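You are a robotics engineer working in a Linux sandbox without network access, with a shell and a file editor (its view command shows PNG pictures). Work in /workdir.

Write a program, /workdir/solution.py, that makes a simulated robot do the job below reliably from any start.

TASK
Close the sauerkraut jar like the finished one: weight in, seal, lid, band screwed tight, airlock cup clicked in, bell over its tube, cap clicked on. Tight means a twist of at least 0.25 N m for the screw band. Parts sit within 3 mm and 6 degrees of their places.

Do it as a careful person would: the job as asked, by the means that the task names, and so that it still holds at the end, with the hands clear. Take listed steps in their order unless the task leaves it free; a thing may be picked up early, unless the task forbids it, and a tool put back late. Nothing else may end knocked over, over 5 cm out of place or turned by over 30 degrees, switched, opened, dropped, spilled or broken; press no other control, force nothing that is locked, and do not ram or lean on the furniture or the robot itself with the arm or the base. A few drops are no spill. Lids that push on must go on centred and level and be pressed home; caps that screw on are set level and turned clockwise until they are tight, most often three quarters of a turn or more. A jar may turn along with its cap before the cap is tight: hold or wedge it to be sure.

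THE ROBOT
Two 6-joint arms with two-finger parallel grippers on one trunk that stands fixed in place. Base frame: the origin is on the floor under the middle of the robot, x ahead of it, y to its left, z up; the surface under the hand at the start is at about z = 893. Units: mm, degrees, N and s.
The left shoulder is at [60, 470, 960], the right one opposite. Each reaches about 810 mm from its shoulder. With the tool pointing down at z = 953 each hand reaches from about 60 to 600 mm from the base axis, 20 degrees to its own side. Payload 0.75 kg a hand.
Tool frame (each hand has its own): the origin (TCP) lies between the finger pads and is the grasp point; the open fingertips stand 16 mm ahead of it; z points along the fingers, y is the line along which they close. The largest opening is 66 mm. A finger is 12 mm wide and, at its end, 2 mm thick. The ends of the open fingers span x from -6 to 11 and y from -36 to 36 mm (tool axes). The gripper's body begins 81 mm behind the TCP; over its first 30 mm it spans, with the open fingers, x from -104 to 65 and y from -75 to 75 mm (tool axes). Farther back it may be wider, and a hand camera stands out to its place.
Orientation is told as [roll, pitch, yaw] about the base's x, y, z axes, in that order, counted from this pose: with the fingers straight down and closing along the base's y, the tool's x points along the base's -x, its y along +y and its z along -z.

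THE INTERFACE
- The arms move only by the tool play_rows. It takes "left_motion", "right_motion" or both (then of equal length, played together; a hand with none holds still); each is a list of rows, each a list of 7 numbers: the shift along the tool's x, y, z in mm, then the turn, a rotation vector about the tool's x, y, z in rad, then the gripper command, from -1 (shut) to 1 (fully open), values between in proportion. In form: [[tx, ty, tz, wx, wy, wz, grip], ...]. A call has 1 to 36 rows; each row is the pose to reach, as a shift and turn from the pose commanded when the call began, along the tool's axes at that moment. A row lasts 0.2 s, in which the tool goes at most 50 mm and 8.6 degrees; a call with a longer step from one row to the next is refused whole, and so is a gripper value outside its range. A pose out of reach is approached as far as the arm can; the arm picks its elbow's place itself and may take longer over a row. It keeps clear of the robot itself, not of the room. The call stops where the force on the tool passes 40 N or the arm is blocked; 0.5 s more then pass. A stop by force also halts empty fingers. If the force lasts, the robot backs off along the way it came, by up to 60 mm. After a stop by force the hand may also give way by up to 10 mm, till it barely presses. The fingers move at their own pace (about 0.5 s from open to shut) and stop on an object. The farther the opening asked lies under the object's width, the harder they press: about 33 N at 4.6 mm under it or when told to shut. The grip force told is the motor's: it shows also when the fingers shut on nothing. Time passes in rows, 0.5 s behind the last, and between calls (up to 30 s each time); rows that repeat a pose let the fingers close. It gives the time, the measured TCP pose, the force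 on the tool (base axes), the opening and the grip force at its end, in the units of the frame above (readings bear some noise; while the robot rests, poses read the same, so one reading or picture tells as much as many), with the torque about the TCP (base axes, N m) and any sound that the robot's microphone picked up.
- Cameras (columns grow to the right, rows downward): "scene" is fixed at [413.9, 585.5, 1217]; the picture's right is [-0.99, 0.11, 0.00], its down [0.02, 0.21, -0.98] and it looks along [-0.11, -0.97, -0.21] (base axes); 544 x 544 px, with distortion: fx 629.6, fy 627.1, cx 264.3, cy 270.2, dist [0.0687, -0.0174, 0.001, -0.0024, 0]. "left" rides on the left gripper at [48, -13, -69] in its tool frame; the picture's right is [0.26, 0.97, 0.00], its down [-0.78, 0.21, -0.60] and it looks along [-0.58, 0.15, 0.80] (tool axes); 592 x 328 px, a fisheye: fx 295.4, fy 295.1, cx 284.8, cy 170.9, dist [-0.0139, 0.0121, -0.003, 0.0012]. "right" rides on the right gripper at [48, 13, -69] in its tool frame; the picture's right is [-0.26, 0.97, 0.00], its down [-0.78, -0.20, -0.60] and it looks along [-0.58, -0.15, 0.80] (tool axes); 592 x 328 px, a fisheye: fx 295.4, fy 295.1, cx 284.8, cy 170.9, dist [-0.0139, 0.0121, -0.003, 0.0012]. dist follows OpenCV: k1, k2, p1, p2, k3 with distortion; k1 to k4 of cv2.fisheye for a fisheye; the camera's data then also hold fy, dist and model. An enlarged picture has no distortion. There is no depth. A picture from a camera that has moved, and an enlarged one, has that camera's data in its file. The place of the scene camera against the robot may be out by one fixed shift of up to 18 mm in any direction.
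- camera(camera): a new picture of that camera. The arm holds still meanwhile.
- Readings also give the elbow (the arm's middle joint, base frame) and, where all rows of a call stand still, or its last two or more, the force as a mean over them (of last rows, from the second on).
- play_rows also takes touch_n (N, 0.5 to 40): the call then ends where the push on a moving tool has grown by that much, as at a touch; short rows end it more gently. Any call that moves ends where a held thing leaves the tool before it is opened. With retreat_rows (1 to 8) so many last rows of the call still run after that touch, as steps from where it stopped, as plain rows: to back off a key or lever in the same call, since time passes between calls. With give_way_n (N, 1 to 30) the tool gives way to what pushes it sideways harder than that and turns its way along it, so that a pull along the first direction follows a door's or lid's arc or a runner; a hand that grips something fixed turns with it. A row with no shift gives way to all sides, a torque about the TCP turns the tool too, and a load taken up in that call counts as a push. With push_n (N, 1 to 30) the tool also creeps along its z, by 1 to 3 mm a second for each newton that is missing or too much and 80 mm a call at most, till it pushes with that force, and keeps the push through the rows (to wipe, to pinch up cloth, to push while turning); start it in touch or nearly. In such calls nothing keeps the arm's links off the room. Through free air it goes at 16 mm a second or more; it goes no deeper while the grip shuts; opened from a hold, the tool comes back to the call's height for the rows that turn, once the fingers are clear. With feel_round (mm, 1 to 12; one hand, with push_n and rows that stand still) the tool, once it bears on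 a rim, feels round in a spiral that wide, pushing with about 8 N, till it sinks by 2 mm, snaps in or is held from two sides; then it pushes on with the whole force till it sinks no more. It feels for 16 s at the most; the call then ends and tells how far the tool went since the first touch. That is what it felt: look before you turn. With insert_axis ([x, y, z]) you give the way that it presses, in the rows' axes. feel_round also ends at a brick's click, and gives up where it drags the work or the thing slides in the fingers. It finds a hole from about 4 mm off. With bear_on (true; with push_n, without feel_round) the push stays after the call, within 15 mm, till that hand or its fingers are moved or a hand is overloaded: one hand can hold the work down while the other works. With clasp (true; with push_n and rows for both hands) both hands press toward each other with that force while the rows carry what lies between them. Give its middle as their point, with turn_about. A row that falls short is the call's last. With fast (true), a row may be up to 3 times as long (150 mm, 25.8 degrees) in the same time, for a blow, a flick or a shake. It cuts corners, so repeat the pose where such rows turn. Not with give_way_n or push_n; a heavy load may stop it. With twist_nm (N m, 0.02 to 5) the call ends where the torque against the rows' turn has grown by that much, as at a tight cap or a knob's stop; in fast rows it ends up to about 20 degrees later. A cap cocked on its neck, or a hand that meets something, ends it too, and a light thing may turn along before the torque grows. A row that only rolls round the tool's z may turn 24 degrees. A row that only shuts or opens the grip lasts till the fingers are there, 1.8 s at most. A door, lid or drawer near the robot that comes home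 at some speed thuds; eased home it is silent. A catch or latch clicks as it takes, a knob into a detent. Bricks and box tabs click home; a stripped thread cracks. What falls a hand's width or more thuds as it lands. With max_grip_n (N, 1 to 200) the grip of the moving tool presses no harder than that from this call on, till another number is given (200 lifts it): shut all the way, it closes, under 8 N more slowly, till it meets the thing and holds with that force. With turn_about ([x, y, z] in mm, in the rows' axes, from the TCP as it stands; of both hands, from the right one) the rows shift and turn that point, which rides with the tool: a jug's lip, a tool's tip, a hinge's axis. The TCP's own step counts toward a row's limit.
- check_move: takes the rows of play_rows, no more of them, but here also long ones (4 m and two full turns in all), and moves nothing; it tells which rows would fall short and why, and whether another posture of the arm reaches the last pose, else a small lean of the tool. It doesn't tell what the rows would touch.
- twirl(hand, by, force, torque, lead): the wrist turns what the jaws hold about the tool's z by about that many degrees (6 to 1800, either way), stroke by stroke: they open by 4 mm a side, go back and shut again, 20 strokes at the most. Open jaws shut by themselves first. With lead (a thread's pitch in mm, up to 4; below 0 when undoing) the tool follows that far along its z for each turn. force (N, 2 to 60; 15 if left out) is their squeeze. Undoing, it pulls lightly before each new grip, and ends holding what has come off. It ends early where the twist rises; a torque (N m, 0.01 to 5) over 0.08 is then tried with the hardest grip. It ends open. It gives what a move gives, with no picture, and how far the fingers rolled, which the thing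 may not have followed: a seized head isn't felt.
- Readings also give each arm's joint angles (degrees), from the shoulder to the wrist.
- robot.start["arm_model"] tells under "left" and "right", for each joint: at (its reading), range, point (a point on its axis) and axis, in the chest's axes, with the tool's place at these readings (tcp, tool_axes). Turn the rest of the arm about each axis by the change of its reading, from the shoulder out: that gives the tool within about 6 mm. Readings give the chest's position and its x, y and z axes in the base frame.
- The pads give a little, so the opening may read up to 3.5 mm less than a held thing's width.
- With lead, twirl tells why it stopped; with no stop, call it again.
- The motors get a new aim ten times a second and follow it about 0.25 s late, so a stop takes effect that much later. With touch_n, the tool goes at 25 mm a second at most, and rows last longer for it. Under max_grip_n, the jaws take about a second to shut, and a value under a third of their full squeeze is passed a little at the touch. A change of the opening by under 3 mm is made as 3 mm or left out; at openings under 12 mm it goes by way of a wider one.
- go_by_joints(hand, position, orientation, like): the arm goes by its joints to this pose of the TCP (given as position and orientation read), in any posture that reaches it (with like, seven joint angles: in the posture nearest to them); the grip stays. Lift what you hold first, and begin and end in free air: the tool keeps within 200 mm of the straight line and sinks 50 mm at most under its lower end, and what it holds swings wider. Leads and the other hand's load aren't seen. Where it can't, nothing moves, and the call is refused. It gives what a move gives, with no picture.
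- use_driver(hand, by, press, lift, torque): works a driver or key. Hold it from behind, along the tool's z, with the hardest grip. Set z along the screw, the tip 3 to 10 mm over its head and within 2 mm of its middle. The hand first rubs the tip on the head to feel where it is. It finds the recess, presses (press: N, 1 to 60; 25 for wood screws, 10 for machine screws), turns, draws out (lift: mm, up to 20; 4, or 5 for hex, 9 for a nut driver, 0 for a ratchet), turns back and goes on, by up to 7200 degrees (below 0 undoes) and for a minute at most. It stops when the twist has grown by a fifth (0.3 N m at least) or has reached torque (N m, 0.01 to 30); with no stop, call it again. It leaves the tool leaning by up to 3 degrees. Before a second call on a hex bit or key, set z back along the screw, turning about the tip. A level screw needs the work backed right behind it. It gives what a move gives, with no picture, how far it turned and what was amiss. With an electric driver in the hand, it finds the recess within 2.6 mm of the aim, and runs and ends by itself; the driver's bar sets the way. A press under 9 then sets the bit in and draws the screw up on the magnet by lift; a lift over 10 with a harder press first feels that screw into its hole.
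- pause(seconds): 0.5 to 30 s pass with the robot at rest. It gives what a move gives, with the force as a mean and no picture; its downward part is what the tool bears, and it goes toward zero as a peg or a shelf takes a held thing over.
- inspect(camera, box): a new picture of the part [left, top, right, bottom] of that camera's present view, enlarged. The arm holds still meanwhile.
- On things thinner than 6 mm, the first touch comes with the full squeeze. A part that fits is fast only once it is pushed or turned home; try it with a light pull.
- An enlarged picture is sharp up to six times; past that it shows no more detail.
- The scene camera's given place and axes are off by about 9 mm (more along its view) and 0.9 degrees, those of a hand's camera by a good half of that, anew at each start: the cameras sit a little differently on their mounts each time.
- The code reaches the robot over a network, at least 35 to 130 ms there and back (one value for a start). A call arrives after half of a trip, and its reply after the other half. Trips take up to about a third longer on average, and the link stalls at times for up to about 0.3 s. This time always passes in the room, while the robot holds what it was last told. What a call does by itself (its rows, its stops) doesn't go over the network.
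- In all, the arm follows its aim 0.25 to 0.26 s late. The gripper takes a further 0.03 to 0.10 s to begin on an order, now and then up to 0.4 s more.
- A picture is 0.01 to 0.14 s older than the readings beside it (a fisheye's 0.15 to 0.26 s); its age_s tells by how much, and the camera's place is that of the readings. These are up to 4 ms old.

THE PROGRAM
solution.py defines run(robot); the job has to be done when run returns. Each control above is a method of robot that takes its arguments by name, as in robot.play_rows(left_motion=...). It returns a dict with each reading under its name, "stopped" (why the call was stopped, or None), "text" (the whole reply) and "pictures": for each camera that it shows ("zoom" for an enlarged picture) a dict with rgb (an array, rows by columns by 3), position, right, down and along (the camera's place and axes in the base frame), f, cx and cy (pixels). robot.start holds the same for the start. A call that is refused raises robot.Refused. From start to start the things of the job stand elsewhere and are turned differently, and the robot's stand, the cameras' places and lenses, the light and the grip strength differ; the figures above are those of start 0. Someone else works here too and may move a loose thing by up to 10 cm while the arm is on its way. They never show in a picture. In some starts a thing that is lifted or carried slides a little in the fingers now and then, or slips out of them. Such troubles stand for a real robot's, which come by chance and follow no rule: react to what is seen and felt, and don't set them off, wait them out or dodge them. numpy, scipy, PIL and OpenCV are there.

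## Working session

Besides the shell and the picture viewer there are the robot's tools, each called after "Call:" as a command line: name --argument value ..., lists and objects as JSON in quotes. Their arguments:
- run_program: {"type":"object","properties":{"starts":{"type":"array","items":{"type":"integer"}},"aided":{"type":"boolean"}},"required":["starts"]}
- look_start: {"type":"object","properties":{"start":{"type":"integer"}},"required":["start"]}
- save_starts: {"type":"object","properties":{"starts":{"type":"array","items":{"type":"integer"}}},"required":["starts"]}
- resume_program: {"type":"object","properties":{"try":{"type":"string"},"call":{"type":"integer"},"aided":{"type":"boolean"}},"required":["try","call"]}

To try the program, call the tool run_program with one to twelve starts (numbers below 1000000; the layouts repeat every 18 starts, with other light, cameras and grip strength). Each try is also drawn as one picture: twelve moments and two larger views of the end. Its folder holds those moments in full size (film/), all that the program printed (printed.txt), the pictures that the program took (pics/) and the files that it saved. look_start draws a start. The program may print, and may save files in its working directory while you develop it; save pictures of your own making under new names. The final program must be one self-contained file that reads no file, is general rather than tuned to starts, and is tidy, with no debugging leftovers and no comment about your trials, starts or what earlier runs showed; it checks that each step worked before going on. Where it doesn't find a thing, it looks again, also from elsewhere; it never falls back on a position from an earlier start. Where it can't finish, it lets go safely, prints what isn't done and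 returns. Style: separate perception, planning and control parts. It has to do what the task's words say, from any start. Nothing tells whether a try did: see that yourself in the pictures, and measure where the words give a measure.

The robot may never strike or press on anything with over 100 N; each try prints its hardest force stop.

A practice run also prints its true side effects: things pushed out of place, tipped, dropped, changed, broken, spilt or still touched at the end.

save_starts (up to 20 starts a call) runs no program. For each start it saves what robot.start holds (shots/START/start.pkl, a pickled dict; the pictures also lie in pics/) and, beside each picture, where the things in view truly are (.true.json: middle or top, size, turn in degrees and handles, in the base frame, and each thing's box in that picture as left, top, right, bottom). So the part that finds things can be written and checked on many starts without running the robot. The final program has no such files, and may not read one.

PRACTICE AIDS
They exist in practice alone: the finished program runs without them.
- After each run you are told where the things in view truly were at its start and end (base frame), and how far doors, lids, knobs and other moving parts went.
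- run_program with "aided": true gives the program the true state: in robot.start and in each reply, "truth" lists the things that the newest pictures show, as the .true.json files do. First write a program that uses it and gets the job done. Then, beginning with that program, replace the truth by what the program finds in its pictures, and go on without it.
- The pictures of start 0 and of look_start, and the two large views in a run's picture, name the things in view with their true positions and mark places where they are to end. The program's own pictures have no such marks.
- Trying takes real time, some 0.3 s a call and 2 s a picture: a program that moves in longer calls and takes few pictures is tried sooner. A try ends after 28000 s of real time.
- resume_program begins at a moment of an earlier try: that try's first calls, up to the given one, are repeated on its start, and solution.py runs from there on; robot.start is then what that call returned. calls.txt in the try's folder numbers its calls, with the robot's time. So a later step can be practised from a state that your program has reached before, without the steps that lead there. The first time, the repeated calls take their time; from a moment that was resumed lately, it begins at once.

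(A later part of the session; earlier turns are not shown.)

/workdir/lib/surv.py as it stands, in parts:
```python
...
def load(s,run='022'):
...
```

```bash
cd /workdir; sed -n 300,600p src/d_planning.py
```

```text
    return Pose(foot - axes @ load.base, axes)


def plan_settings(space, kinematics, load, axes, opening):
    """(cost, axes) for the headings in which a load, held with these tool axes, can be set on the jar."""
    jar, found = space.bodies["jar"], []
    axes = load_pose(load, axes, jar.base).R
    outward = heading_of(jar.base - kinematics.shoulder) - heading_of(axes[:, 2] - 0.01 * axes[:, 0])
    for swing in range(-75, 76, 15):
        pose = load_pose(load, spin(UP, outward + swing) @ axes, jar.point(jar.height - 12))
        cost = posture_cost(space, kinematics, [pose, pose.shifted(40 * UP)], opening, ("jar",), load)
        found.append((cost + 0.05 * abs(swing), pose.R))
    return cheapest(found)


def plan_lookout(space, arm, axes):
    """A pose near the one for setting the load on, from which the camera has a good view of the jar's top."""
    jar, found = space.bodies["jar"], []
    points = jar.upper_part().hull()
    points = points[points[:, 2] > jar.base[2] + jar.height - 30]
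    above, sideways = load_pose(arm.load, axes, jar.point(jar.height + 24)), unit(axes[:, 1] * (1, 1, 0))
    for pitch, back, aside in itertools.product((0, 15, 30), (0, 30, 60), (0, -36, 36)):
        pose = above.turned(spin(sideways, pitch), above.apply(arm.load.base))
        pose = pose.shifted(back * np.cross(UP, sideways) + aside * sideways)
        hiders = [Blocks(pose, both_fingers(FINGER_BLOCK, arm.width)), arm.load.carried(pose)]
        cost = 40 * max(0.8 - arm.camera.share_in_sight(pose, points, hiders), 0) + 0.12 * pitch + 0.05 * (back + abs(aside))
        found.append((cost + posture_cost(space, arm.kinematics, [pose], arm.width, (), arm.load), pose))
    return next((pose for _, pose in cheapest(found)), above)


def release_height(jar, load, axes, opening, name):
    """The lowest height of a load's foot at which the opened fingers are still clear of the jar."""
    fingers, height = np.concatenate(both_fingers(FINGER_POINTS, opening)), jar.height + 2
    lowest = RESTS[name] + DROPS.get(name, 0) + 1
    while height > lowest and jar.distance(load_pose(load, axes, jar.point(height - 0.5)).apply(fingers)).min() > 1.5:
        height -= 0.5
    return height


# Ways onto the jar, as steps: the shift toward the part's low edge, its height over the jar's top, and its tilt.
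STRAIGHT_IN = ((0, 3, 0),)
# Band and cap have little play. The low edge is hooked over the rim below, which centres the part as it swings level.
HOOKED_IN = {"band": ((3.5, -7, 7), (3.5, -13.5, 7), (-1.5, -15, 6), (-1.5, -18, 3), (0, -21, 0)),
             "cap": ((6, 3, 14), (6, 1, 14), (-2.5, 0, 12), (-2.5, -3, 6), (-1, -6, 1))}
AIM_SHIFTS = (0, -1.5, 1.5, -3, 3)


def plan_entry(space, arm, axes, jar, height, misses):
    """Poses that lead the load from just over the jar down to a height; None if the arm can't take them.

    After misses (how far off it went), the aim is shifted along the line of sight, where pictures tell least."""
    found, hinge = [], unit(axes[:, 1] * (1, 1, 0))
    ahead = np.cross(hinge, UP)
    centre = jar.base + (AIM_SHIFTS[len(misses) % len(AIM_SHIFTS)] * np.sign(misses[0] @ ahead) * ahead if misses else 0)
    for side in (1, -1) if arm.held in HOOKED_IN else (1,):
        poses = []
        for shift, over, tilt in (*HOOKED_IN.get(arm.held, STRAIGHT_IN), (0, height - jar.height, 0)):
            foot = centre + (jar.height + over) * UP + side * shift * ahead
            poses.append(load_pose(arm.load, axes, foot).turned(spin(hinge, side * tilt), foot))
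        found.append((posture_cost(space, arm.kinematics, [poses[0], poses[-1]], arm.width, ("jar",), arm.load), poses))
    found = cheapest(found)
    return found[len(misses) % len(found)][1] if found else None


class Grasp:
    """A way to take a part, kept in the part's resting frame."""

    def __init__(self, arm, hold, body, pose):
        self.arm, self.hold, self.body, self.relative = arm, hold, body, resting_frame(body).inverse() @ pose

    def pose(self, body):
        return resting_frame(body) @ self.relative

    def skew(self, load):
        """How far (degrees) the part has turned in the fingers."""
        return angle_between(self.pose(self.body).R @ load.axis, self.body.axis)


def grasp_cost(space, kinematics, pose, hold, name):
    poses, target = [pose, stand_off(pose), stand_off(pose, CLOSE_OFF), lifted(kinematics, pose, 20)], (name,)
    openings = [hold.opening, FULL_OPENING, max(hold.opening, CLOSE_OPENING), hold.width]
    if pose.p[2] > space.scene.table + 80:
        fingers, target = pose.apply(np.concatenate(both_fingers(FINGER_POINTS, hold.opening))), (name, "jar")
        if space.bodies["jar"].distance(fingers).min() < 0.5:
            return np.inf
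    return posture_cost(space, kinematics, poses, openings, target)


def onward_cost(space, arm, load, axes, opening):
    """The cost of setting a load on the jar. The tilt of a clear one can't be told if the camera sees it end-on."""
    slant = angle_between(load.axis, load.middle() - arm.camera.mount.p)
    end_on = max(45 - min(slant, 180 - slant), 0) * load.shapes[0].clear
    return next((cost + 0.8 * end_on for cost, _ in plan_settings(space, arm.kinematics, load, axes, opening)), np.inf)


def holds_for(name, body, for_jar):
    """The holds that suit a part as it rests."""
    if body.upside_down():
        return [] if for_jar else [TIPPING_HOLDS[name]]
    setting, shifting = (LYING_HOLDS, LYING_SHIFTING_HOLDS) if body.lies() else (STANDING_HOLDS, SHIFTING_HOLDS)
    return [setting[name]] + ([] if for_jar else shifting.get(name, []))


def plan_grasps(space, arms, name, for_jar):
    """(cost, grasp) for the ways to take a part, either to set it on the jar or just to shift it."""
    body, found = space.bodies[name], []
    for arm, hold in itertools.product(arms, holds_for(name, body, for_jar)):
        kinematics = arm.kinematics
        for group in grasp_groups(body, hold, heading_of(body.base - kinematics.shoulder)):
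            cost, pose = best_of(group, functools.partial(grasp_cost, space, kinematics, hold=hold, name=name))
            if pose:
                if for_jar:
                    cost += onward_cost(space, arm, body.carried(pose.inverse()), pose.R, hold.opening)
                found.append((cost, Grasp(arm, hold, body, pose)))
    return cheapest(found)


def spread_out(spots, costs, count, apart):
    """The indices of the cheapest spots that lie some way apart."""
    taken = []
    for k in np.argsort(costs):
        if len(taken) < count and all(np.linalg.norm(spots[k] - spots[other]) > apart for other in taken):
            taken.append(k)
    return taken


def plan_landings(space, name, grasp):
    """(cost, body, pose) for handy places on the table where a part taken with this grasp can be put down.

    A part that was upside down is laid on its side."""
    body, kinematics, found = at_rest(grasp.body, space.scene.table), grasp.arm.kinematics, []
    tool = grasp.pose(body)
    if body.upside_down():
        tipping = Pose().turned(shortest_turn(tool.R[:, 2] * (1, 1, 0), -UP), body.middle()).shifted((body.radius - body.height / 2) * UP)
        body, tool = body.carried(tipping), tipping @ tool
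    spots, room = space.spots(footprint(body) + 16, (name,))
    costs = (0.3 * np.maximum(75 - room, 0) + 0.01 * np.linalg.norm(spots - body.base, axis=1)
             + 0.08 * np.abs(np.linalg.norm((spots - kinematics.shoulder)[:, :2], axis=1) - 450))
    for k in spread_out(spots, costs, 10, 35):
        outward = heading_of(spots[k] - kinematics.shoulder) - heading_of(body.base - kinematics.shoulder)
        options = []
        for swing in range(-180, 180, 30):
            move = Pose().turned(spin(UP, outward + swing), body.middle()).shifted((spots[k] - body.middle()) * (1, 1, 0))
            there, pose = body.carried(move), move @ tool
            cost = costs[k] + grasp_cost(space, kinematics, pose, grasp.hold, name) + 0.01 * abs(swing)
            if body.lies():
                cost += 0.08 * angle_between(there.axis, (kinematics.shoulder - spots[k]) * (1, 1, 0))
            options.append((cost, there, pose))
        found += cheapest(options)[:1 + body.lies()]
    return cheapest(found)


def plan_rest(space, arm, pose):
    """The tool's pose near this one that has the load just over the table, as level as the arm can hold it there."""
    held, table = arm.load.carried(pose), space.scene.table
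    righting = turn_of(shortest_turn(held.axis, at_rest(held, table).axis))
    for share in (1, 0.7, 0.4, 0):
        rest = pose.turned(turn(share * righting), held.middle())
        rest = rest.shifted((table + 0.5 - arm.load.carried(rest).hull(24)[:, 2].min()) * UP)
        if np.isfinite(posture_cost(space, arm.kinematics, [rest], arm.width, (arm.held,))):
            break
    return rest


def plan_stagings(space, arms, name):
    """(cost, grasp, pose) for shifting a part to a place from which it can be taken to the jar."""
    found = []
    for taking, grasp in plan_grasps(space, arms, name, False)[:4]:
        for landing, there, pose in plan_landings(space, name, grasp)[:4]:
            with space.supposing(**{name: there}):
                onward = plan_grasps(space, arms, name, True)
            if onward:
                found.append((taking + 0.3 * landing + onward[0][0], grasp, pose))
                if onward[0][0] < 14:
                    return cheapest(found)
    return cheapest(found)


# ---------------------------------------------------------------- screwing and pressing

NECK_HEIGHT = 98.0
NECK_HOLD = Hold(54.0, 200, [NECK_HEIGHT], ())
# Leans and rolls of a hand that takes the jar by its neck: those that fit under a band, and steeper ones.
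SIDE_GRIPS, STEEP_GRIPS = ((90, 0), (84, 0), (72, 180)), ((72, 0), (60, 0))
TURNING_HEIGHT = 20.0
ROLL_LIMIT = 160.0
CARRY_HEIGHTS = (6.0, 55.0)
# The space that the turning hand sweeps over the jar: radius, from height, to height.
SWEEP = ((46, 150, 199), (82, 199, 228), (121, 228, 400))


def turning_pose(kinematics, jar, foot):
    """The tool upright over the jar, rolled back for a stroke, to hold the band with its foot at this height."""
    return Pose(jar.point(foot + TURNING_HEIGHT), tool_axes(heading_of(jar.base - kinematics.shoulder), 0, -ROLL_LIMIT))


def turning_cost(kinematics, jar):
    """The turning hand has to stand upright over the jar, which it can do only near its own shoulder."""
    ease = kinematics.ease(turning_pose(kinematics, jar, RESTS["band"] + 35))
    return max(9 - ease, 0) if ease > 2 else np.inf


def holding_pose(jar, axes):
    return Pose(jar.point(NECK_HEIGHT) - axes @ PAD, axes)


def cylinder(base, radius, low, high, axis=UP):
    return Body([Shape([(0, low), (radius, low), (radius, high), (0, high)], "glass")], base, axis)


def plan_neck_grips(space, kinematics, grips):
    """(cost, pose) for taking the jar by its neck."""
    jar, found = space.bodies["jar"], []
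    for (lean, roll), swing in itertools.product(grips, range(-45, 46, 15)):
        pose = holding_pose(jar, tool_axes(heading_of(jar.base - kinematics.shoulder) + swing, lean, roll))
        cost = posture_cost(space, kinematics, [pose, stand_off(pose)], FULL_OPENING, ("jar",))
        found.append((cost + 0.05 * abs(swing) + 0.1 * (90 - lean) + roll / 12, pose))
    return cheapest(found)


def plan_screwing(space, arms):
    """(cost, turner, holder, the holder's axes) for screwing the band on with the jar where it stands."""
    jar, found = space.bodies["jar"], []
    with space.supposing(**{"sweep %d" % k: cylinder(jar.base, *size) for k, size in enumerate(SWEEP)}):
        for turner, holder in (arms, arms[::-1]):
            turning = turning_cost(turner.kinematics, jar)
            if np.isfinite(turning):
                found += [(turning + cost, turner, holder, pose.R) for cost, pose in plan_neck_grips(space, holder.kinematics, SIDE_GRIPS)]
    return cheapest(found)


def plan_carrying(space, takings, there):
    """(cost, arm, axes, goal, height) for carrying the jar to a place, after one of these (cost, arm, pose) takings."""
    jar, found = space.bodies["jar"], []
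    for (cost, arm, start), height in itertools.product(takings, CARRY_HEIGHTS):
        shoulder, load = arm.kinematics.shoulder, jar.carried(start.inverse())
        goal = holding_pose(there, spin(UP, heading_of(there.base - shoulder) - heading_of(jar.base - shoulder)) @ start.R)
        way = [start.toward(goal, share).shifted(height * UP) for share in np.linspace(0, 1, 9)]
        with space.supposing(jar=cylinder(-UP, 1, 0, 1)):
            cost += posture_cost(space, arm.kinematics, [goal, stand_off(goal)], FULL_OPENING, ("jar",))
            if np.isfinite(cost):
                cost += posture_cost(space, arm.kinematics, way, NECK_HOLD.width, ("jar",), load)
        found.append((cost + 0.8 * height, arm, start.R, goal, height))
    return cheapest(found)


def plan_jar_move(space, arms, worth):
    """(arm, axes, goal, height) for carrying the jar to a better place for screwing the band on.

    None if there is no such move that costs less than it is worth."""
    jar, banded, found = space.bodies["jar"], "band" in space.scene.fitted, []
    worth = min(worth, next((cost for cost, *_ in plan_screwing(space, arms)), np.inf) - 20 * banded)
    takings = [(cost, arm, pose) for arm in arms
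               for cost, pose in plan_neck_grips(space, arm.kinematics, SIDE_GRIPS + (() if banded else STEEP_GRIPS))[:3]]
    spots, room = space.spots(jar.radius + 10, ("jar",))
    for turner in arms:
        costs = 8 + 0.08 * np.linalg.norm(spots - jar.base, axis=1) + 0.3 * np.maximum(65 - room, 0)
        ranks = costs + [turning_cost(turner.kinematics, Body(jar.shapes, spot)) for spot in spots]
        for k in spread_out(spots, ranks, 8, 18):
            there = Body(jar.shapes, spots[k])
            with space.supposing(jar=there):
                cost = costs[k] + next((cost for cost, *_ in plan_screwing(space, arms)), np.inf)
            if cost < worth:
                found += [(cost + 0.5 * carrying, move) for carrying, *move in plan_carrying(space, takings, there)[:1]]
    usual = hindrance(space, arms, jar.base) if found else 0
    return best_of(found, lambda move: max(hindrance(space, arms, move[2].apply(PAD) - NECK_HEIGHT * UP) - usual, 0), worth)[1]


def hindrance(space, arms, place):
    """What it costs to take the loose parts, one after another, with the jar growing at this place."""
    total, gone, height = 0.0, {}, space.bodies["jar"].height
    for name in (name for name in SEATS if name in space.bodies):
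        with space.supposing(jar=cylinder(place, space.bodies["jar"].radius, 0, height), **gone):
            total += 0.5 * next((min(cost, 60) for cost, _ in plan_grasps(space, arms, name, False)), 100)
        gone[name], height = None, max(height, RESTS[name] + space.bodies[name].height)
    return total


# Where the fingertips press on a part: the height over its foot, and how far apart they are.
PRESSES = {"seal": (9.5, 44.0), "lid": (8.0, 40.0), "cup": (52.5, 0.0), "cap": (12.0, 0.0)}


def pressing_pose(axes, point):
    return Pose(point - axes @ lowest_tip(axes), axes)


def plan_pressing(space, arms):
    """(cost, arm, axes) for pressing down on the middle of the jar's top with the shut fingertips."""
    jar, found = space.bodies["jar"], []
    for arm, lean in itertools.product(arms, range(12, 37, 3)):
        axes = tool_axes(heading_of(jar.base - arm.kinematics.shoulder), lean)
        poses = [pressing_pose(axes, jar.point(jar.height + gap)) for gap in (-15, 22)]
        found.append((lean + posture_cost(space, arm.kinematics, poses, FULL_OPENING, ("jar",)), arm, axes))
    return cheapest(found)
```

```bash
cd /workdir; grep -n "" runs/069_start141/out.txt | sed -n '/screwing/,+60p' | cut -c1-220 | head -120
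```

```text
140:[265] screwing 24.03 right 90.0
141:[269] aim jar [4.52 0.58 5.51] tilt 0.61 sup 0.57 0.35 180 [0.2  0.15 0.2 ]
142:[278] neck 54.0 33.0 [ 0.47 -1.93  6.81]
143:[280] aim jar [-2.7   0.22 -0.67] tilt 1.48 sup 0.55 0.7 198 [0.12 0.07 0.22]
144:[282] aim jar [-0.21  0.06 -0.33] tilt 1.53 sup 0.52 0.68 238 [0.09 0.05 0.13]
145:[295] turned 159.38 159.38 None 61.0 [-0.13, 0.22, 0.07] [ 475.05 -205.66 1031.55]
146:[296] turned 319.28 159.9 None 60.8 [-0.07, -0.04, 0.12] [ 475.77 -205.68 1030.04]
147:[300] turned 477.43 158.15 None 60.8 [-0.04, 0.22, 0.31] [ 475.15 -205.57 1028.25]
148:[301] EVENT play_rows [] stopped in row 27 (right hand): the torque grew by the amount asked; the commanded pose is now the measured one
149:[301] turned 627.91 150.48 stopped in row 27 (right hand): the torque grew by the amount asked; the commanded pose is now the measured one 30.5 [-0.3, 0.05, 0.65] [ 466.68 -188.57 1028.1 ]
150:[303] EVENT play_rows [] stopped in row 8 (right hand): the arm was blocked (hand on the other arm); the commanded pose is now the measured one
151:[310] PRINT band screwed tight: the fingers did not get hold of the band
152:[310] screwing 24.16 right 90.0
153:[312] aim jar [-7.55 -5.67  5.59] tilt 0.21 sup 0.04 0.05 177 [0.93 0.98 0.8 ]
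154:[313] aim jar [-24.58 -14.86   0.25] tilt 0.22 sup 0.64 0.35 74 [0.9  0.59 0.9 ]
155:[313] PRINT band screwed tight: the jar has been moved
156:[313] screwing 24.18 right 90.0
157:[315] aim jar [0.73 0.86 0.33] tilt 0.2 sup 0.63 0.36 179 [0.2  0.17 0.17]
158:[320] neck 52.9 33.7 [0.4  0.01 0.03]
159:[322] aim jar [ 0.12  2.61 -0.77] tilt 1.68 sup 0.51 0.63 211 [0.09 0.06 0.19]
160:[324] aim jar [-0.82  0.6  -0.08] tilt 1.89 sup 0.5 0.61 250 [0.06 0.04 0.12]
161:[337] EVENT play_rows [] stopped in row 3 (right hand): the torque grew by the amount asked; the commanded pose is now the measured one
162:[337] turned 635.52 7.61 stopped in row 3 (right hand): the torque grew by the amount asked; the commanded pose is now the measured one 60.2 [0.22, -0.38, -0.19] [ 449.95 -216.75 1026.99]
163:[338] EVENT play_rows [] stopped in row 4 (right hand): the torque grew by the amount asked; the commanded pose is now the measured one
164:[338] turned 635.72 0.2 stopped in row 4 (right hand): the torque grew by the amount asked; the commanded pose is now the measured one 60.2 [0.28, -0.36, -0.02] [ 449.75 -216.85 1026.99]
165:[344] CHECKPOINT 5 344
166:[344] TIME 581.9 577.0 wall 689.99 cpu 91.94 table 893.55
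167:[344]   ERR jar [ 1.75 -6.04  0.76] [0. 0. 1.] tilt 0
168:[344]   TRUE band [0. 0.] z [113. 132.] tilt 0 yaw 40.0
169:[344] grasp cup 4.3 right 14.39
170:[349] aim cup [ 0.76 -0.58 -0.24] tilt 0.33 sup 0.88 0.77 160 [0.04 0.05 0.19]
171:[351] aim cup [ 0.28 -0.25 -0.46] tilt 0.37 sup 0.91 0.78 180 [0.03 0.04 0.13]
172:[356] grip 0.51 33.0 9.1
173:[358] load cup [0.14 0.27 0.23] turned 0.45 sup 0.9 0.75 128 w 33.0
174:[360] aim jar [-1.46  1.84  2.15] tilt 0.32 sup 0.75 0.7 63 [0.6  0.29 0.53]
175:[362] load cup [ 0.    0.06 -0.01] turned 0.11 sup 0.85 0.66 131 w 33.0
176:[364] aim jar [0. 0. 0.] tilt 0.0 sup 0.0 0.0 0 [100. 100. 100.]
177:[365] aim jar [0. 0. 0.] tilt 0.0 sup 0.0 0.0 0 [100. 100. 100.]
178:[366] presence jar 1.0
179:[372] lined up cup [ 0.05 -0.16 -1.01]
180:[373] load cup [-0.    0.04  0.  ] turned 0.07 sup 0.88 0.72 133 w 33.0
181:[376] load cup [0.01 0.01 0.03] turned 0.1 sup 0.85 0.68 133 w 33.0
182:[376] lowered cup 131.0 [ 0.86 -0.38  1.11] 0.19
183:[381] seat cup [ 0.09 -0.44  0.63] 0.77 0.83 0.68 136
184:[381] pressing right 12.0
185:[383] aim jar [ 1.29  0.04 -0.33] tilt 0.62 sup 0.95 0.48 211 [0.07 0.04 0.13]
186:[385] aim jar [ 0.02 -0.19  0.13] tilt 0.56 sup 0.97 0.46 240 [0.06 0.03 0.1 ]
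187:[394] press 4 [-0.53 -0.31] [0.07 0.04] [-7.8, -5.6, -6.5]
188:[395] press 8 [-0.33 -0.21] [0.09 0.06] [1.1, -0.5, 3.3]
189:[396] press 12 [-0.7  -0.36] [0.14 0.08] [-1.5, -0.4, 5.7]
190:[397] press 16 [-0.48 -0.14] [0.16 0.09] [-5.9, -3.5, 7.0]
191:[398] press 20 [0.8 0.2] [0.13 0.08] [4.2, 3.3, 20.4]
192:[399] EVENT play_rows ['heard: snap'] None
193:[399] press 24 [ 0.05 -0.75] [0.13 0.1 ] [-0.6, 0.2, 21.8]
194:[403] CHECKPOINT 6 403
195:[403] TIME 592.7 688.6 wall 784.46 cpu 98.21 table 893.77
196:[403]   ERR jar [ 2.5  -4.63  1.47] [0. 0. 1.] tilt 0
197:[403]   TRUE cup [1. 1.] z [130. 195.] tilt 0 yaw 174.0
198:[403] grasp bell 6.0 right 24.0
199:[406] aim bell [ 0.91 -0.1  -0.59] tilt 0.32 sup 0.99 0.99 141 [0.24 0.17 0.29]
200:[408] aim bell [ 0.6  -0.11  0.24] tilt 0.19 sup 0.94 0.94 175 [0.14 0.11 0.16]
```

```bash
cd /workdir; ls runs/069_start141 runs/069_start141/film; sed -n 262,312p runs/069_start141/calls.txt | cut -c1-260
```

```text
runs/069_start141:
calls.txt
ck_1.pkl
ck_2.pkl
ck_3.pkl
ck_4.pkl
ck_5.pkl
ck_6.pkl
ck_7.pkl
ck_8.pkl
film
film.png
log.pkl
nudges.txt
out.txt
ov
pics
printed.txt
solution.py

runs/069_start141/film:
00_0s.png
01_28s.png
02_65s.png
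03_96s.png
04_130s.png
05_165s.png
06_272s.png
07_338s.png
08_424s.png
09_536s.png
10_740s.png
11_830s.png
262 401.8 s play_rows
263 404.6 s play_rows
264 405.6 s play_rows
265 405.8 s inspect
266 409.7 s play_rows
267 418.4 s play_rows
268 420.7 s play_rows
269 420.8 s inspect
270 424.0 s play_rows
271 425.5 s play_rows
272 427.9 s play_rows
273 429.3 s play_rows
274 430.8 s play_rows
275 432.2 s play_rows
276 433.6 s play_rows
277 435.1 s play_rows
278 436.3 s play_rows
279 442.6 s play_rows
280 442.7 s inspect
281 445.9 s play_rows
282 446.0 s inspect
283 448.1 s play_rows
284 449.6 s play_rows
285 451.0 s play_rows
286 452.5 s play_rows
287 454.0 s play_rows
288 456.2 s play_rows
289 457.6 s play_rows
290 459.1 s play_rows
291 460.5 s play_rows
292 461.9 s play_rows
293 463.4 s play_rows
294 465.1 s play_rows
295 471.2 s play_rows
296 477.4 s play_rows
297 478.6 s play_rows
298 482.5 s play_rows
299 484.0 s play_rows
300 492.3 s play_rows
301 499.0 s play_rows
302 500.3 s play_rows
303 502.5 s play_rows
304 508.3 s play_rows
305 509.6 s play_rows
306 511.8 s play_rows
307 515.6 s play_rows
308 516.9 s play_rows
309 519.9 s play_rows
310 521.0 s play_rows
311 522.7 s play_rows
312 522.8 s inspect
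```

```bash
cd /workdir; cat lib/exp.py
```

```text
import prog
from truth import *
from rec import Rec
import os,traceback,time
def overlay(view,b,others=(),label=''):
    im=view.rgb[...,::-1].copy(); o=Outline(view,b,others)
    if len(o.points):
        off,tr=find_edges(view,o,3)
        for p,bd,f,t in zip(o.pixels,o.border,off,tr):
            c=((0,255,0) if bd else (255,255,0)) if abs(f)<1.5 and t>0.2 else (255,0,255)
            cv2.circle(im,(int(p[0]*16),int(p[1]*16)),24,c,-1,cv2.LINE_AA,4)
    cv2.putText(im,label,(4,30),0,1,(0,0,0),5);cv2.putText(im,label,(4,30),0,1,(255,255,255),2); return im
def hook(R):
    def trace(*a):
        if a[0]=='nudge': print(len(R.log)-1+R.base,*np.round(a[1:],3),file=open('nudges.txt','a'))
        elif a[0]!='caught': R.p(*a)
        elif not isinstance(a[1],Trouble): R.p(traceback.format_exc())
    prog.trace=trace; os.makedirs('ov',exist_ok=True)
    def show(view,b,others,label):
        n=len(R.log)-1+R.base
        cv2.imwrite('ov/%03d_%s.jpg'%(n,label.replace(' ','_')),overlay(view,b,others,'%d %s %.2f'%(n,label,b.support)),[1,80])
    prog.show=show
def truths(R,J,final=False):
    R.p('TIME',J.arms[0].reply['time_s'],J.arms[1].reply['time_s'],'wall',time.time()-R.t0,'cpu',time.process_time(),'table',J.scene.table)
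    if 'sauerkraut jar' not in R.truth: return
    for m,t in R.truth.items():
        n=NAMES.get(m)
        if n in J.bodies and (R.first or n=='jar'):
            b=J.bodies[n]; R.p('  ERR',n,(b.point(t['size'][2]/2)-t['centre']),b.axis,'tilt',t['tilt'])
    R.first=False
    tr(R,*(list(J.scene.fitted)[-1:] if not final else J.scene.fitted))
def checkpoint(R,J,tag):
    J.link.robot=None
    pickle.dump((J,len(R.log)-1+R.base,R.truth),open(f'ck_{tag}.pkl','wb'))
    J.link.robot=R
    R.p('CHECKPOINT',tag,len(R.log)-1+R.base)
def restore(robot,path):
    R=Rec(robot); J,R.base,R.truth=pickle.load(open('/workdir/runs/'+path,'rb')); hook(R); R.first=False
    J.link.robot=R
    J.scene.shapes['cap']=SHAPES['cap']; J.space.margin=Space.MARGIN; J.space.dead_ends=[]; J.scene.fallen=getattr(J.scene,'fallen',set()); J.scene.shapes['bell']=SHAPES['bell']
    if 'cap' in J.bodies: J.bodies['cap']=Body(SHAPES['cap'],J.bodies['cap'].base,J.bodies['cap'].axis)
    for a in J.arms:
        if not hasattr(a.kinematics,'limits'): a.kinematics.limits=prog.Kinematics(J.link.start,a.hand).limits
        old=a.pose; a.send([a.command]); g=old.gap(a.pose); R.p('restore gap',a.hand,g)
        if g[0]>4 or g[1]>2: a.command=a.kinematics.pose(a.angles-a.camera.offsets+a.slack.lead(np.zeros(6)))
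    return R,J
def tr(R,*names):
    inv={v:k for k,v in NAMES.items()}; j=R.truth['sauerkraut jar']
    for n in names:
        t=R.truth.get(inv[n])
        if t: R.p('  TRUE',n,np.array(t['centre'][:2])-(j['centre'][:2] if n!='jar' else 0.),'z',np.array(t['foot_top_z'])-893,'tilt',t['tilt'],'yaw',t['yaw'])
def odd(r): return [l for l in r['text'].split('\n') if not l.startswith(('left','right','chest','time_s'))]
def main(robot,ck=None,first=0,last=99,setup=None):
    if ck: R,J=restore(robot,ck)
    else: R=Rec(robot); hook(R); J=Job(R)
    prog.print=lambda *a:R.p('PRINT',*a)
    try:
        undone=[]
        if setup: setup(R,J)
        for k,step in list(enumerate(J.steps()))[first:last]:
            if not J.persist(*step): undone=[t for t,*_ in J.steps()[k:]]; break
            checkpoint(R,J,k+1); truths(R,J)
        J.clear_away(); R.p('UNDONE',undone); print('undone',undone); truths(R,J,True)
    except Exception:
        R.p(traceback.format_exc()); print(traceback.format_exc()[-600:])
    R.save()
```

```bash
cd /workdir; cat lib/rec.py | head -60; cat > t_141.py <<'E'
import sys,pickle; sys.path.insert(0,'lib')
import numpy as np
L=pickle.load(open('runs/069_start141/log.pkl','rb'))
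print(type(L),len(L))
for k in range(276,312):
    e=L[k]
    r=e[2] if isinstance(e,(tuple,list)) else e
    print(k,e[0],{a:(b if not isinstance(b,list) else len(b)) for a,b in e[1].items()})
    for h in('left','right'):
        if h+'_position' in r: print('    ',h,r[h+'_position'],r[h+'_orientation'],r[h+'_contact_force'],r[h+'_grip_width'],r[h+'_joint angles'])
E
python3 t_141.py | cut -c1-220
```

```text
import pickle,time,numpy as np,cv2
class Rec:
    """dev wrapper: logs calls"""
    def __init__(s,robot):
        s.r=robot; s.start=robot.start; s.Refused=robot.Refused; s.log=[('start',{},robot.start)]; s.truth={}; s.base=0; s.f=open('out.txt','w'); s.note(robot.start); s.t0=time.time(); s.first=True
    def note(s,r):
        for t in r.get('truth',[]) or []: s.truth[t['name']]=t
    def __getattr__(s,name):
        if name.startswith('__'): raise AttributeError(name)
        def f(**kw):
            t=time.time(); r=getattr(s.r,name)(**kw); r['wall']=(t,time.time()); s.note(r)
            q=dict(r)
            if q.get('pictures'): q['pictures']={k:{**p,'rgb':None,'jpg':cv2.imencode('.jpg',np.asarray(p['rgb'],np.uint8),[1,97,cv2.IMWRITE_JPEG_SAMPLING_FACTOR,cv2.IMWRITE_JPEG_SAMPLING_FACTOR_444])[1]} for k,p in q['pictures'].items()}
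            s.log.append((name,kw,q))
            o=[l for l in r['text'].split('\n') if l.startswith(('heard',))]
            if o or r['stopped']: s.p('EVENT',name,o,r['stopped'])
            return r
        return f
    def p(s,*a):
        print(f'[{len(s.log)-1+s.base}]',*[np.round(x,2) if isinstance(x,(np.ndarray,float,np.floating)) else x for x in a],file=s.f,flush=True)
    def save(s): pickle.dump(s.log,open('log.pkl','wb'))
np.set_printoptions(suppress=True,linewidth=170)
<class 'list'> 496
276 play_rows {'left_motion': 4}
     left [474.0, -192.2, 1001.7] [-114.8, -86.3, 73.1] [0.1, 0.6, 1.4] 66.1 [63.4, 63.5, 0.0, 34.9, -113.6, 23.8, 118.2]
     right [227.6, -398.2, 1159.9] [1.2, -1.1, 18.5] [1.6, 0.7, 0.6] 66.1 [22.0, -30.4, 0.0, 98.7, 1.2, 110.6, 3.9]
277 play_rows {'left_motion': 4}
     left [473.4, -192.7, 1002.6] [-117.9, -86.4, 76.2] [-6.3, 10.2, 4.0] 66.1 [63.5, 63.6, 0.0, 34.7, -113.6, 23.9, 118.0]
     right [227.6, -398.3, 1160.2] [1.2, -1.1, 18.5] [0.2, 0.4, 0.0] 66.1 [21.9, -30.4, 0.0, 98.7, 1.2, 110.6, 3.9]
278 play_rows {'left_motion': 2, 'max_grip_n': 200}
     left [473.0, -193.5, 1003.5] [-121.4, -86.6, 79.7] [-7.1, 11.9, 4.2] 54.0 [63.6, 63.7, 0.0, 34.3, -113.2, 23.9, 117.2]
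     right [227.6, -398.3, 1160.2] [1.2, -1.1, 18.5] [0.5, 1.2, -0.8] 66.1 [21.9, -30.4, 0.0, 98.7, 1.2, 110.6, 3.9]
279 play_rows {'right_motion': 28}
     left [473.1, -193.6, 1003.5] [-122.0, -86.6, 80.3] [-4.6, 8.1, 3.6] 54.0 [63.6, 63.9, 0.0, 34.1, -113.1, 23.8, 117.1]
     right [475.3, -196.9, 1068.8] [-1.2, 0.3, -168.9] [-12.6, -8.7, -6.8] 66.1 [32.9, 31.2, 0.0, 42.8, 1.1, 105.3, -157.9]
280 inspect {'camera': 'right', 'box': 4}
281 play_rows {'right_motion': 5}
     left [473.2, -193.7, 1003.5] [-122.4, -86.6, 80.6] [-4.4, 7.8, 3.1] 54.0 [63.6, 63.9, 0.0, 34.0, -113.1, 23.8, 117.1]
     right [472.5, -198.4, 1049.1] [-0.8, -0.9, -168.6] [0.7, 0.3, -2.5] 66.1 [32.9, 30.0, 0.0, 48.7, 1.1, 101.8, -158.3]
282 inspect {'camera': 'right', 'box': 4}
283 play_rows {'right_motion': 4}
     left [473.2, -193.8, 1003.5] [-122.6, -86.6, 80.8] [-4.6, 6.2, 2.5] 54.0 [63.6, 63.9, 0.0, 34.0, -113.1, 23.8, 117.1]
     right [472.3, -198.7, 1055.2] [-0.9, -0.6, -168.4] [-2.6, -1.6, -1.7] 66.1 [32.9, 30.0, 0.0, 47.6, 1.1, 102.6, -158.5]
284 play_rows {'right_motion': 4}
     left [473.2, -193.8, 1003.5] [-122.7, -86.6, 81.0] [-4.2, 6.2, 2.4] 54.0 [63.6, 63.9, 0.0, 33.9, -113.1, 23.8, 117.1]
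     right [472.3, -198.6, 1049.1] [-0.8, -0.9, -168.4] [2.7, 1.6, -0.4] 66.1 [32.9, 30.0, 0.0, 48.8, 1.1, 101.8, -158.5]
285 play_rows {'right_motion': 4}
     left [473.2, -193.8, 1003.5] [-122.9, -86.6, 81.1] [-3.5, 5.9, 2.0] 54.0 [63.6, 64.0, 0.0, 33.9, -113.1, 23.8, 117.1]
     right [472.1, -198.9, 1055.0] [-0.9, -0.7, -168.3] [3.5, 2.2, 1.8] 66.1 [32.9, 29.9, 0.0, 47.7, 1.1, 102.6, -158.5]
286 play_rows {'right_motion': 4}
     left [473.2, -193.8, 1003.5] [-123.0, -86.6, 81.2] [-3.5, 4.9, 3.1] 54.0 [63.6, 64.0, 0.0, 33.9, -113.1, 23.8, 117.1]
     right [472.6, -198.3, 1053.0] [-0.9, -0.6, -168.2] [-0.3, -0.6, 0.5] 66.1 [32.9, 29.9, 0.0, 48.0, 1.1, 102.2, -158.6]
287 play_rows {'right_motion': 4}
     left [473.3, -193.8, 1003.5] [-123.1, -86.6, 81.4] [-2.2, 4.8, 2.4] 54.0 [63.6, 64.0, 0.0, 33.9, -113.1, 23.8, 117.1]
     right [472.0, -198.4, 1053.3] [-0.9, -0.8, -168.2] [4.3, 2.8, 3.6] 66.1 [32.9, 29.9, 0.0, 48.0, 1.1, 102.4, -158.6]
288 play_rows {'right_motion': 8}
     left [473.3, -193.9, 1003.5] [-123.3, -86.6, 81.5] [-2.8, 3.9, 2.5] 54.0 [63.6, 64.0, 0.0, 33.8, -113.1, 23.8, 117.1]
     right [472.5, -198.0, 1027.9] [-0.9, -0.6, -168.3] [8.9, 5.0, 1.5] 66.1 [33.0, 28.8, 0.0, 54.8, 1.0, 96.6, -158.6]
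289 play_rows {'right_motion': 4}
     left [473.3, -193.9, 1003.5] [-123.4, -86.6, 81.6] [-2.4, 4.6, 2.3] 54.0 [63.6, 64.0, 0.0, 33.8, -113.1, 23.8, 117.1]
     right [472.1, -198.1, 1031.2] [-0.9, -0.6, -168.3] [3.6, 2.8, -0.1] 66.1 [33.0, 28.8, 0.0, 54.2, 1.0, 97.2, -158.6]
290 play_rows {'right_motion': 4}
     left [473.3, -193.9, 1003.5] [-123.4, -86.6, 81.7] [-2.8, 4.2, 1.9] 54.0 [63.6, 64.0, 0.0, 33.8, -113.1, 23.8, 117.1]
     right [472.5, -198.0, 1034.6] [-1.0, -0.3, -168.3] [3.6, 2.2, 0.2] 66.1 [33.0, 28.7, 0.0, 53.6, 1.0, 97.6, -158.6]
291 play_rows {'right_motion': 4}
     left [473.3, -193.9, 1003.5] [-123.5, -86.6, 81.7] [-2.8, 3.6, 3.0] 54.0 [63.6, 64.0, 0.0, 33.8, -113.1, 23.8, 117.1]
     right [472.1, -198.4, 1030.2] [-0.8, -0.6, -168.4] [13.4, 8.7, 4.7] 66.1 [33.0, 28.7, 0.0, 54.5, 1.0, 97.0, -158.5]
292 play_rows {'right_motion': 4}
     left [473.3, -193.9, 1003.5] [-123.6, -86.6, 81.8] [-2.4, 3.2, 2.5] 54.0 [63.6, 64.0, 0.0, 33.8, -113.1, 23.8, 117.1]
     right [471.6, -198.7, 1031.1] [-0.8, -0.7, -168.4] [4.9, 3.2, 0.5] 66.1 [33.0, 28.7, 0.0, 54.3, 1.0, 97.3, -158.5]
293 play_rows {'right_motion': 4}
     left [473.3, -193.9, 1003.5] [-123.6, -86.6, 81.8] [-2.0, 2.8, 3.2] 54.0 [63.6, 64.0, 0.0, 33.8, -113.1, 23.8, 117.1]
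     right [471.6, -198.5, 1032.7] [-0.9, -0.5, -168.4] [12.0, 8.4, 5.1] 66.1 [33.0, 28.7, 0.0, 54.1, 1.0, 97.4, -158.5]
294 play_rows {'right_motion': 2, 'max_grip_n': 30}
     left [473.5, -193.8, 1003.5] [-123.4, -86.5, 81.7] [-1.9, 2.4, 2.1] 54.0 [63.5, 64.0, 0.0, 33.8, -113.1, 23.8, 117.1]
     right [472.5, -199.4, 1033.0] [-0.9, -0.5, -168.5] [10.4, 6.9, 3.4] 61.0 [32.9, 28.6, 0.0, 54.1, 1.0, 97.3, -158.5]
295 play_rows {'right_motion': 27, 'twist_nm': 0.35}
     left [470.6, -195.2, 1003.9] [-120.3, -86.1, 78.3] [0.8, -1.5, 2.7] 54.0 [63.7, 64.0, 0.0, 33.8, -113.3, 23.9, 117.8]
     right [472.4, -199.9, 1031.4] [0.9, 0.2, 32.1] [5.9, 2.8, 0.9] 61.0 [32.9, 28.7, 0.0, 54.4, 0.9, 97.2, 0.9]
296 play_rows {'right_motion': 27, 'twist_nm': 0.35}
     left [472.9, -193.5, 1004.2] [-118.8, -85.8, 77.1] [0.4, -0.4, 0.6] 54.0 [63.6, 64.0, 0.0, 33.9, -113.3, 23.9, 118.1]
     right [473.0, -200.0, 1029.9] [-1.1, 0.1, -127.9] [1.4, -0.5, 0.2] 60.8 [32.8, 28.7, 0.0, 54.6, 1.1, 96.9, 160.8]
297 play_rows {'right_motion': 2, 'max_grip_n': 200}
     left [472.1, -194.4, 1003.8] [-123.2, -86.4, 81.4] [1.2, -0.5, 2.0] 54.0 [63.6, 64.0, 0.0, 33.9, -113.3, 23.9, 117.4]
     right [472.1, -198.9, 1029.9] [-1.1, 0.1, -128.1] [-0.8, -0.9, -2.3] 66.1 [32.9, 28.7, 0.0, 54.6, 1.1, 96.9, 161.1]
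298 play_rows {'right_motion': 16}
     left [472.1, -194.4, 1003.7] [-123.7, -86.5, 81.8] [0.6, -0.7, 0.7] 54.0 [63.7, 64.0, 0.0, 33.9, -113.3, 23.9, 117.4]
     right [472.1, -198.1, 1029.9] [-1.2, -0.6, -169.7] [1.1, 1.0, -0.7] 66.1 [32.9, 28.6, 0.0, 54.7, 1.3, 96.7, -157.3]
299 play_rows {'right_motion': 2, 'max_grip_n': 30}
     left [472.5, -194.1, 1003.8] [-123.3, -86.4, 81.5] [-0.1, -0.7, 1.7] 54.0 [63.6, 64.0, 0.0, 33.9, -113.3, 23.9, 117.5]
     right [473.1, -199.4, 1029.6] [-1.1, -0.5, -169.4] [10.7, 7.3, 4.4] 60.8 [32.7, 28.6, 0.0, 54.8, 1.2, 96.6, -157.8]
300 play_rows {'right_motion': 27, 'twist_nm': 0.35}
     left [472.2, -194.0, 1003.3] [-118.8, -86.1, 76.9] [0.4, 0.7, 1.5] 54.0 [63.6, 64.0, 0.0, 34.0, -113.3, 23.9, 117.9]
     right [472.5, -199.8, 1028.1] [1.0, 0.3, 32.5] [6.3, 3.1, 0.6] 60.8 [32.8, 28.6, 0.0, 55.0, 1.0, 96.6, 0.4]
301 play_rows {'right_motion': 27, 'twist_nm': 0.35}
     left [452.6, -206.0, 1001.9] [-127.0, -87.0, 83.0] [1.0, -1.8, -0.7] 55.4 [65.2, 63.9, 0.0, 34.2, -114.1, 23.4, 117.6]
     right [463.7, -183.0, 1028.0] [-1.3, 1.0, -116.0] [-0.6, -1.2, 0.5] 30.5 [34.8, 28.6, 0.0, 55.1, 1.6, 96.0, 150.9]
302 play_rows {'right_motion': 2, 'max_grip_n': 200}
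     left [453.3, -205.7, 1001.9] [-121.4, -86.4, 77.6] [-1.4, 4.1, 2.1] 53.5 [65.2, 63.9, 0.0, 34.3, -114.4, 23.6, 118.7]
     right [466.5, -186.5, 1027.7] [-1.1, 1.0, -119.5] [4.0, 2.5, 2.6] 65.8 [34.3, 28.6, 0.0, 55.1, 1.5, 95.8, 153.9]
303 play_rows {'right_motion': 16}
     left [460.1, -201.3, 1000.8] [-124.4, -87.3, 81.7] [-0.9, 1.0, 0.1] 52.9 [64.7, 64.0, 0.0, 34.2, -112.8, 24.0, 116.3]
     right [443.0, -154.7, 1029.9] [2.2, 2.4, -23.4] [7.1, 6.4, 5.8] 65.8 [38.2, 28.5, 0.0, 55.0, 3.2, 95.8, 61.9]
304 play_rows {'right_motion': 2, 'max_grip_n': 30}
     left [444.8, -210.3, 1000.0] [-121.0, -87.3, 76.7] [1.3, -6.8, 0.3] 52.4 [65.9, 63.9, 0.0, 34.3, -113.0, 23.7, 116.6]
     right [437.9, -147.0, 1029.5] [2.5, 2.8, -24.7] [0.2, 4.0, -0.6] 27.2 [39.1, 28.5, 0.0, 55.1, 3.6, 95.4, 64.2]
305 play_rows {'right_motion': 2, 'max_grip_n': 200}
     left [444.7, -210.3, 1000.0] [-121.0, -87.3, 76.7] [1.2, -4.5, 0.0] 52.4 [65.9, 63.9, 0.0, 34.4, -113.0, 23.7, 116.6]
     right [440.1, -150.7, 1029.5] [2.3, 2.7, -23.4] [-1.8, 0.6, -1.1] 65.8 [38.6, 28.5, 0.0, 55.1, 3.5, 95.6, 62.4]
306 play_rows {'right_motion': 8}
     left [445.2, -209.9, 1000.0] [-118.3, -87.1, 74.1] [0.8, -3.5, -0.6] 52.4 [65.9, 63.9, 0.0, 34.4, -113.0, 23.7, 116.9]
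     right [439.3, -151.7, 1071.5] [2.7, 2.1, -23.4] [4.8, 3.2, 3.8] 66.1 [38.7, 29.8, 0.0, 44.6, 3.2, 104.1, 63.0]
307 play_rows {'right_motion': 16}
     left [445.8, -209.7, 999.9] [-118.0, -87.0, 73.9] [-1.1, -3.5, -0.6] 52.4 [65.8, 63.9, 0.0, 34.4, -113.1, 23.7, 117.0]
     right [225.4, -397.0, 1160.2] [1.1, -1.4, 19.2] [0.7, 0.5, 2.7] 66.1 [22.7, -30.9, 0.0, 99.0, 1.1, 110.4, 3.9]
308 play_rows {'left_motion': 2}
     left [454.1, -205.1, 1001.2] [-123.9, -87.2, 80.5] [-2.9, 4.1, 1.1] 65.8 [65.2, 64.0, 0.0, 34.2, -113.0, 23.8, 116.5]
     right [225.4, -397.0, 1160.1] [1.1, -1.4, 19.2] [0.7, 0.7, 2.0] 66.1 [22.7, -30.9, 0.0, 99.0, 1.1, 110.4, 3.9]
309 play_rows {'left_motion': 12}
     left [424.3, -173.2, 995.5] [-135.4, -86.6, 91.5] [2.4, -4.6, -4.5] 65.5 [66.4, 51.8, 0.0, 60.0, -134.8, 32.8, 141.2]
     right [225.3, -397.1, 1159.8] [1.1, -1.3, 19.1] [0.1, 0.8, 1.9] 66.1 [22.7, -30.9, 0.0, 99.1, 1.1, 110.5, 3.9]
310 play_rows {'left_motion': 2, 'max_grip_n': 200}
     left [424.3, -173.2, 995.8] [-135.6, -86.6, 91.7] [1.9, -6.5, -2.6] 65.5 [66.4, 51.8, 0.0, 60.0, -134.9, 32.8, 141.2]
     right [225.2, -397.2, 1159.7] [1.1, -1.3, 19.1] [-0.2, 0.9, 1.3] 66.1 [22.7, -30.9, 0.0, 99.1, 1.1, 110.5, 3.9]
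311 play_rows {'left_motion': 4}
     left [434.6, -162.9, 990.9] [-120.1, -85.9, 77.4] [3.7, -7.7, -3.5] 65.5 [65.4, 51.1, 0.0, 62.0, -135.7, 33.4, 143.5]
     right [225.2, -397.3, 1159.4] [1.1, -1.2, 19.1] [0.0, 0.3, 0.2] 66.1 [22.7, -30.8, 0.0, 99.1, 1.1, 110.5, 3.9]
```

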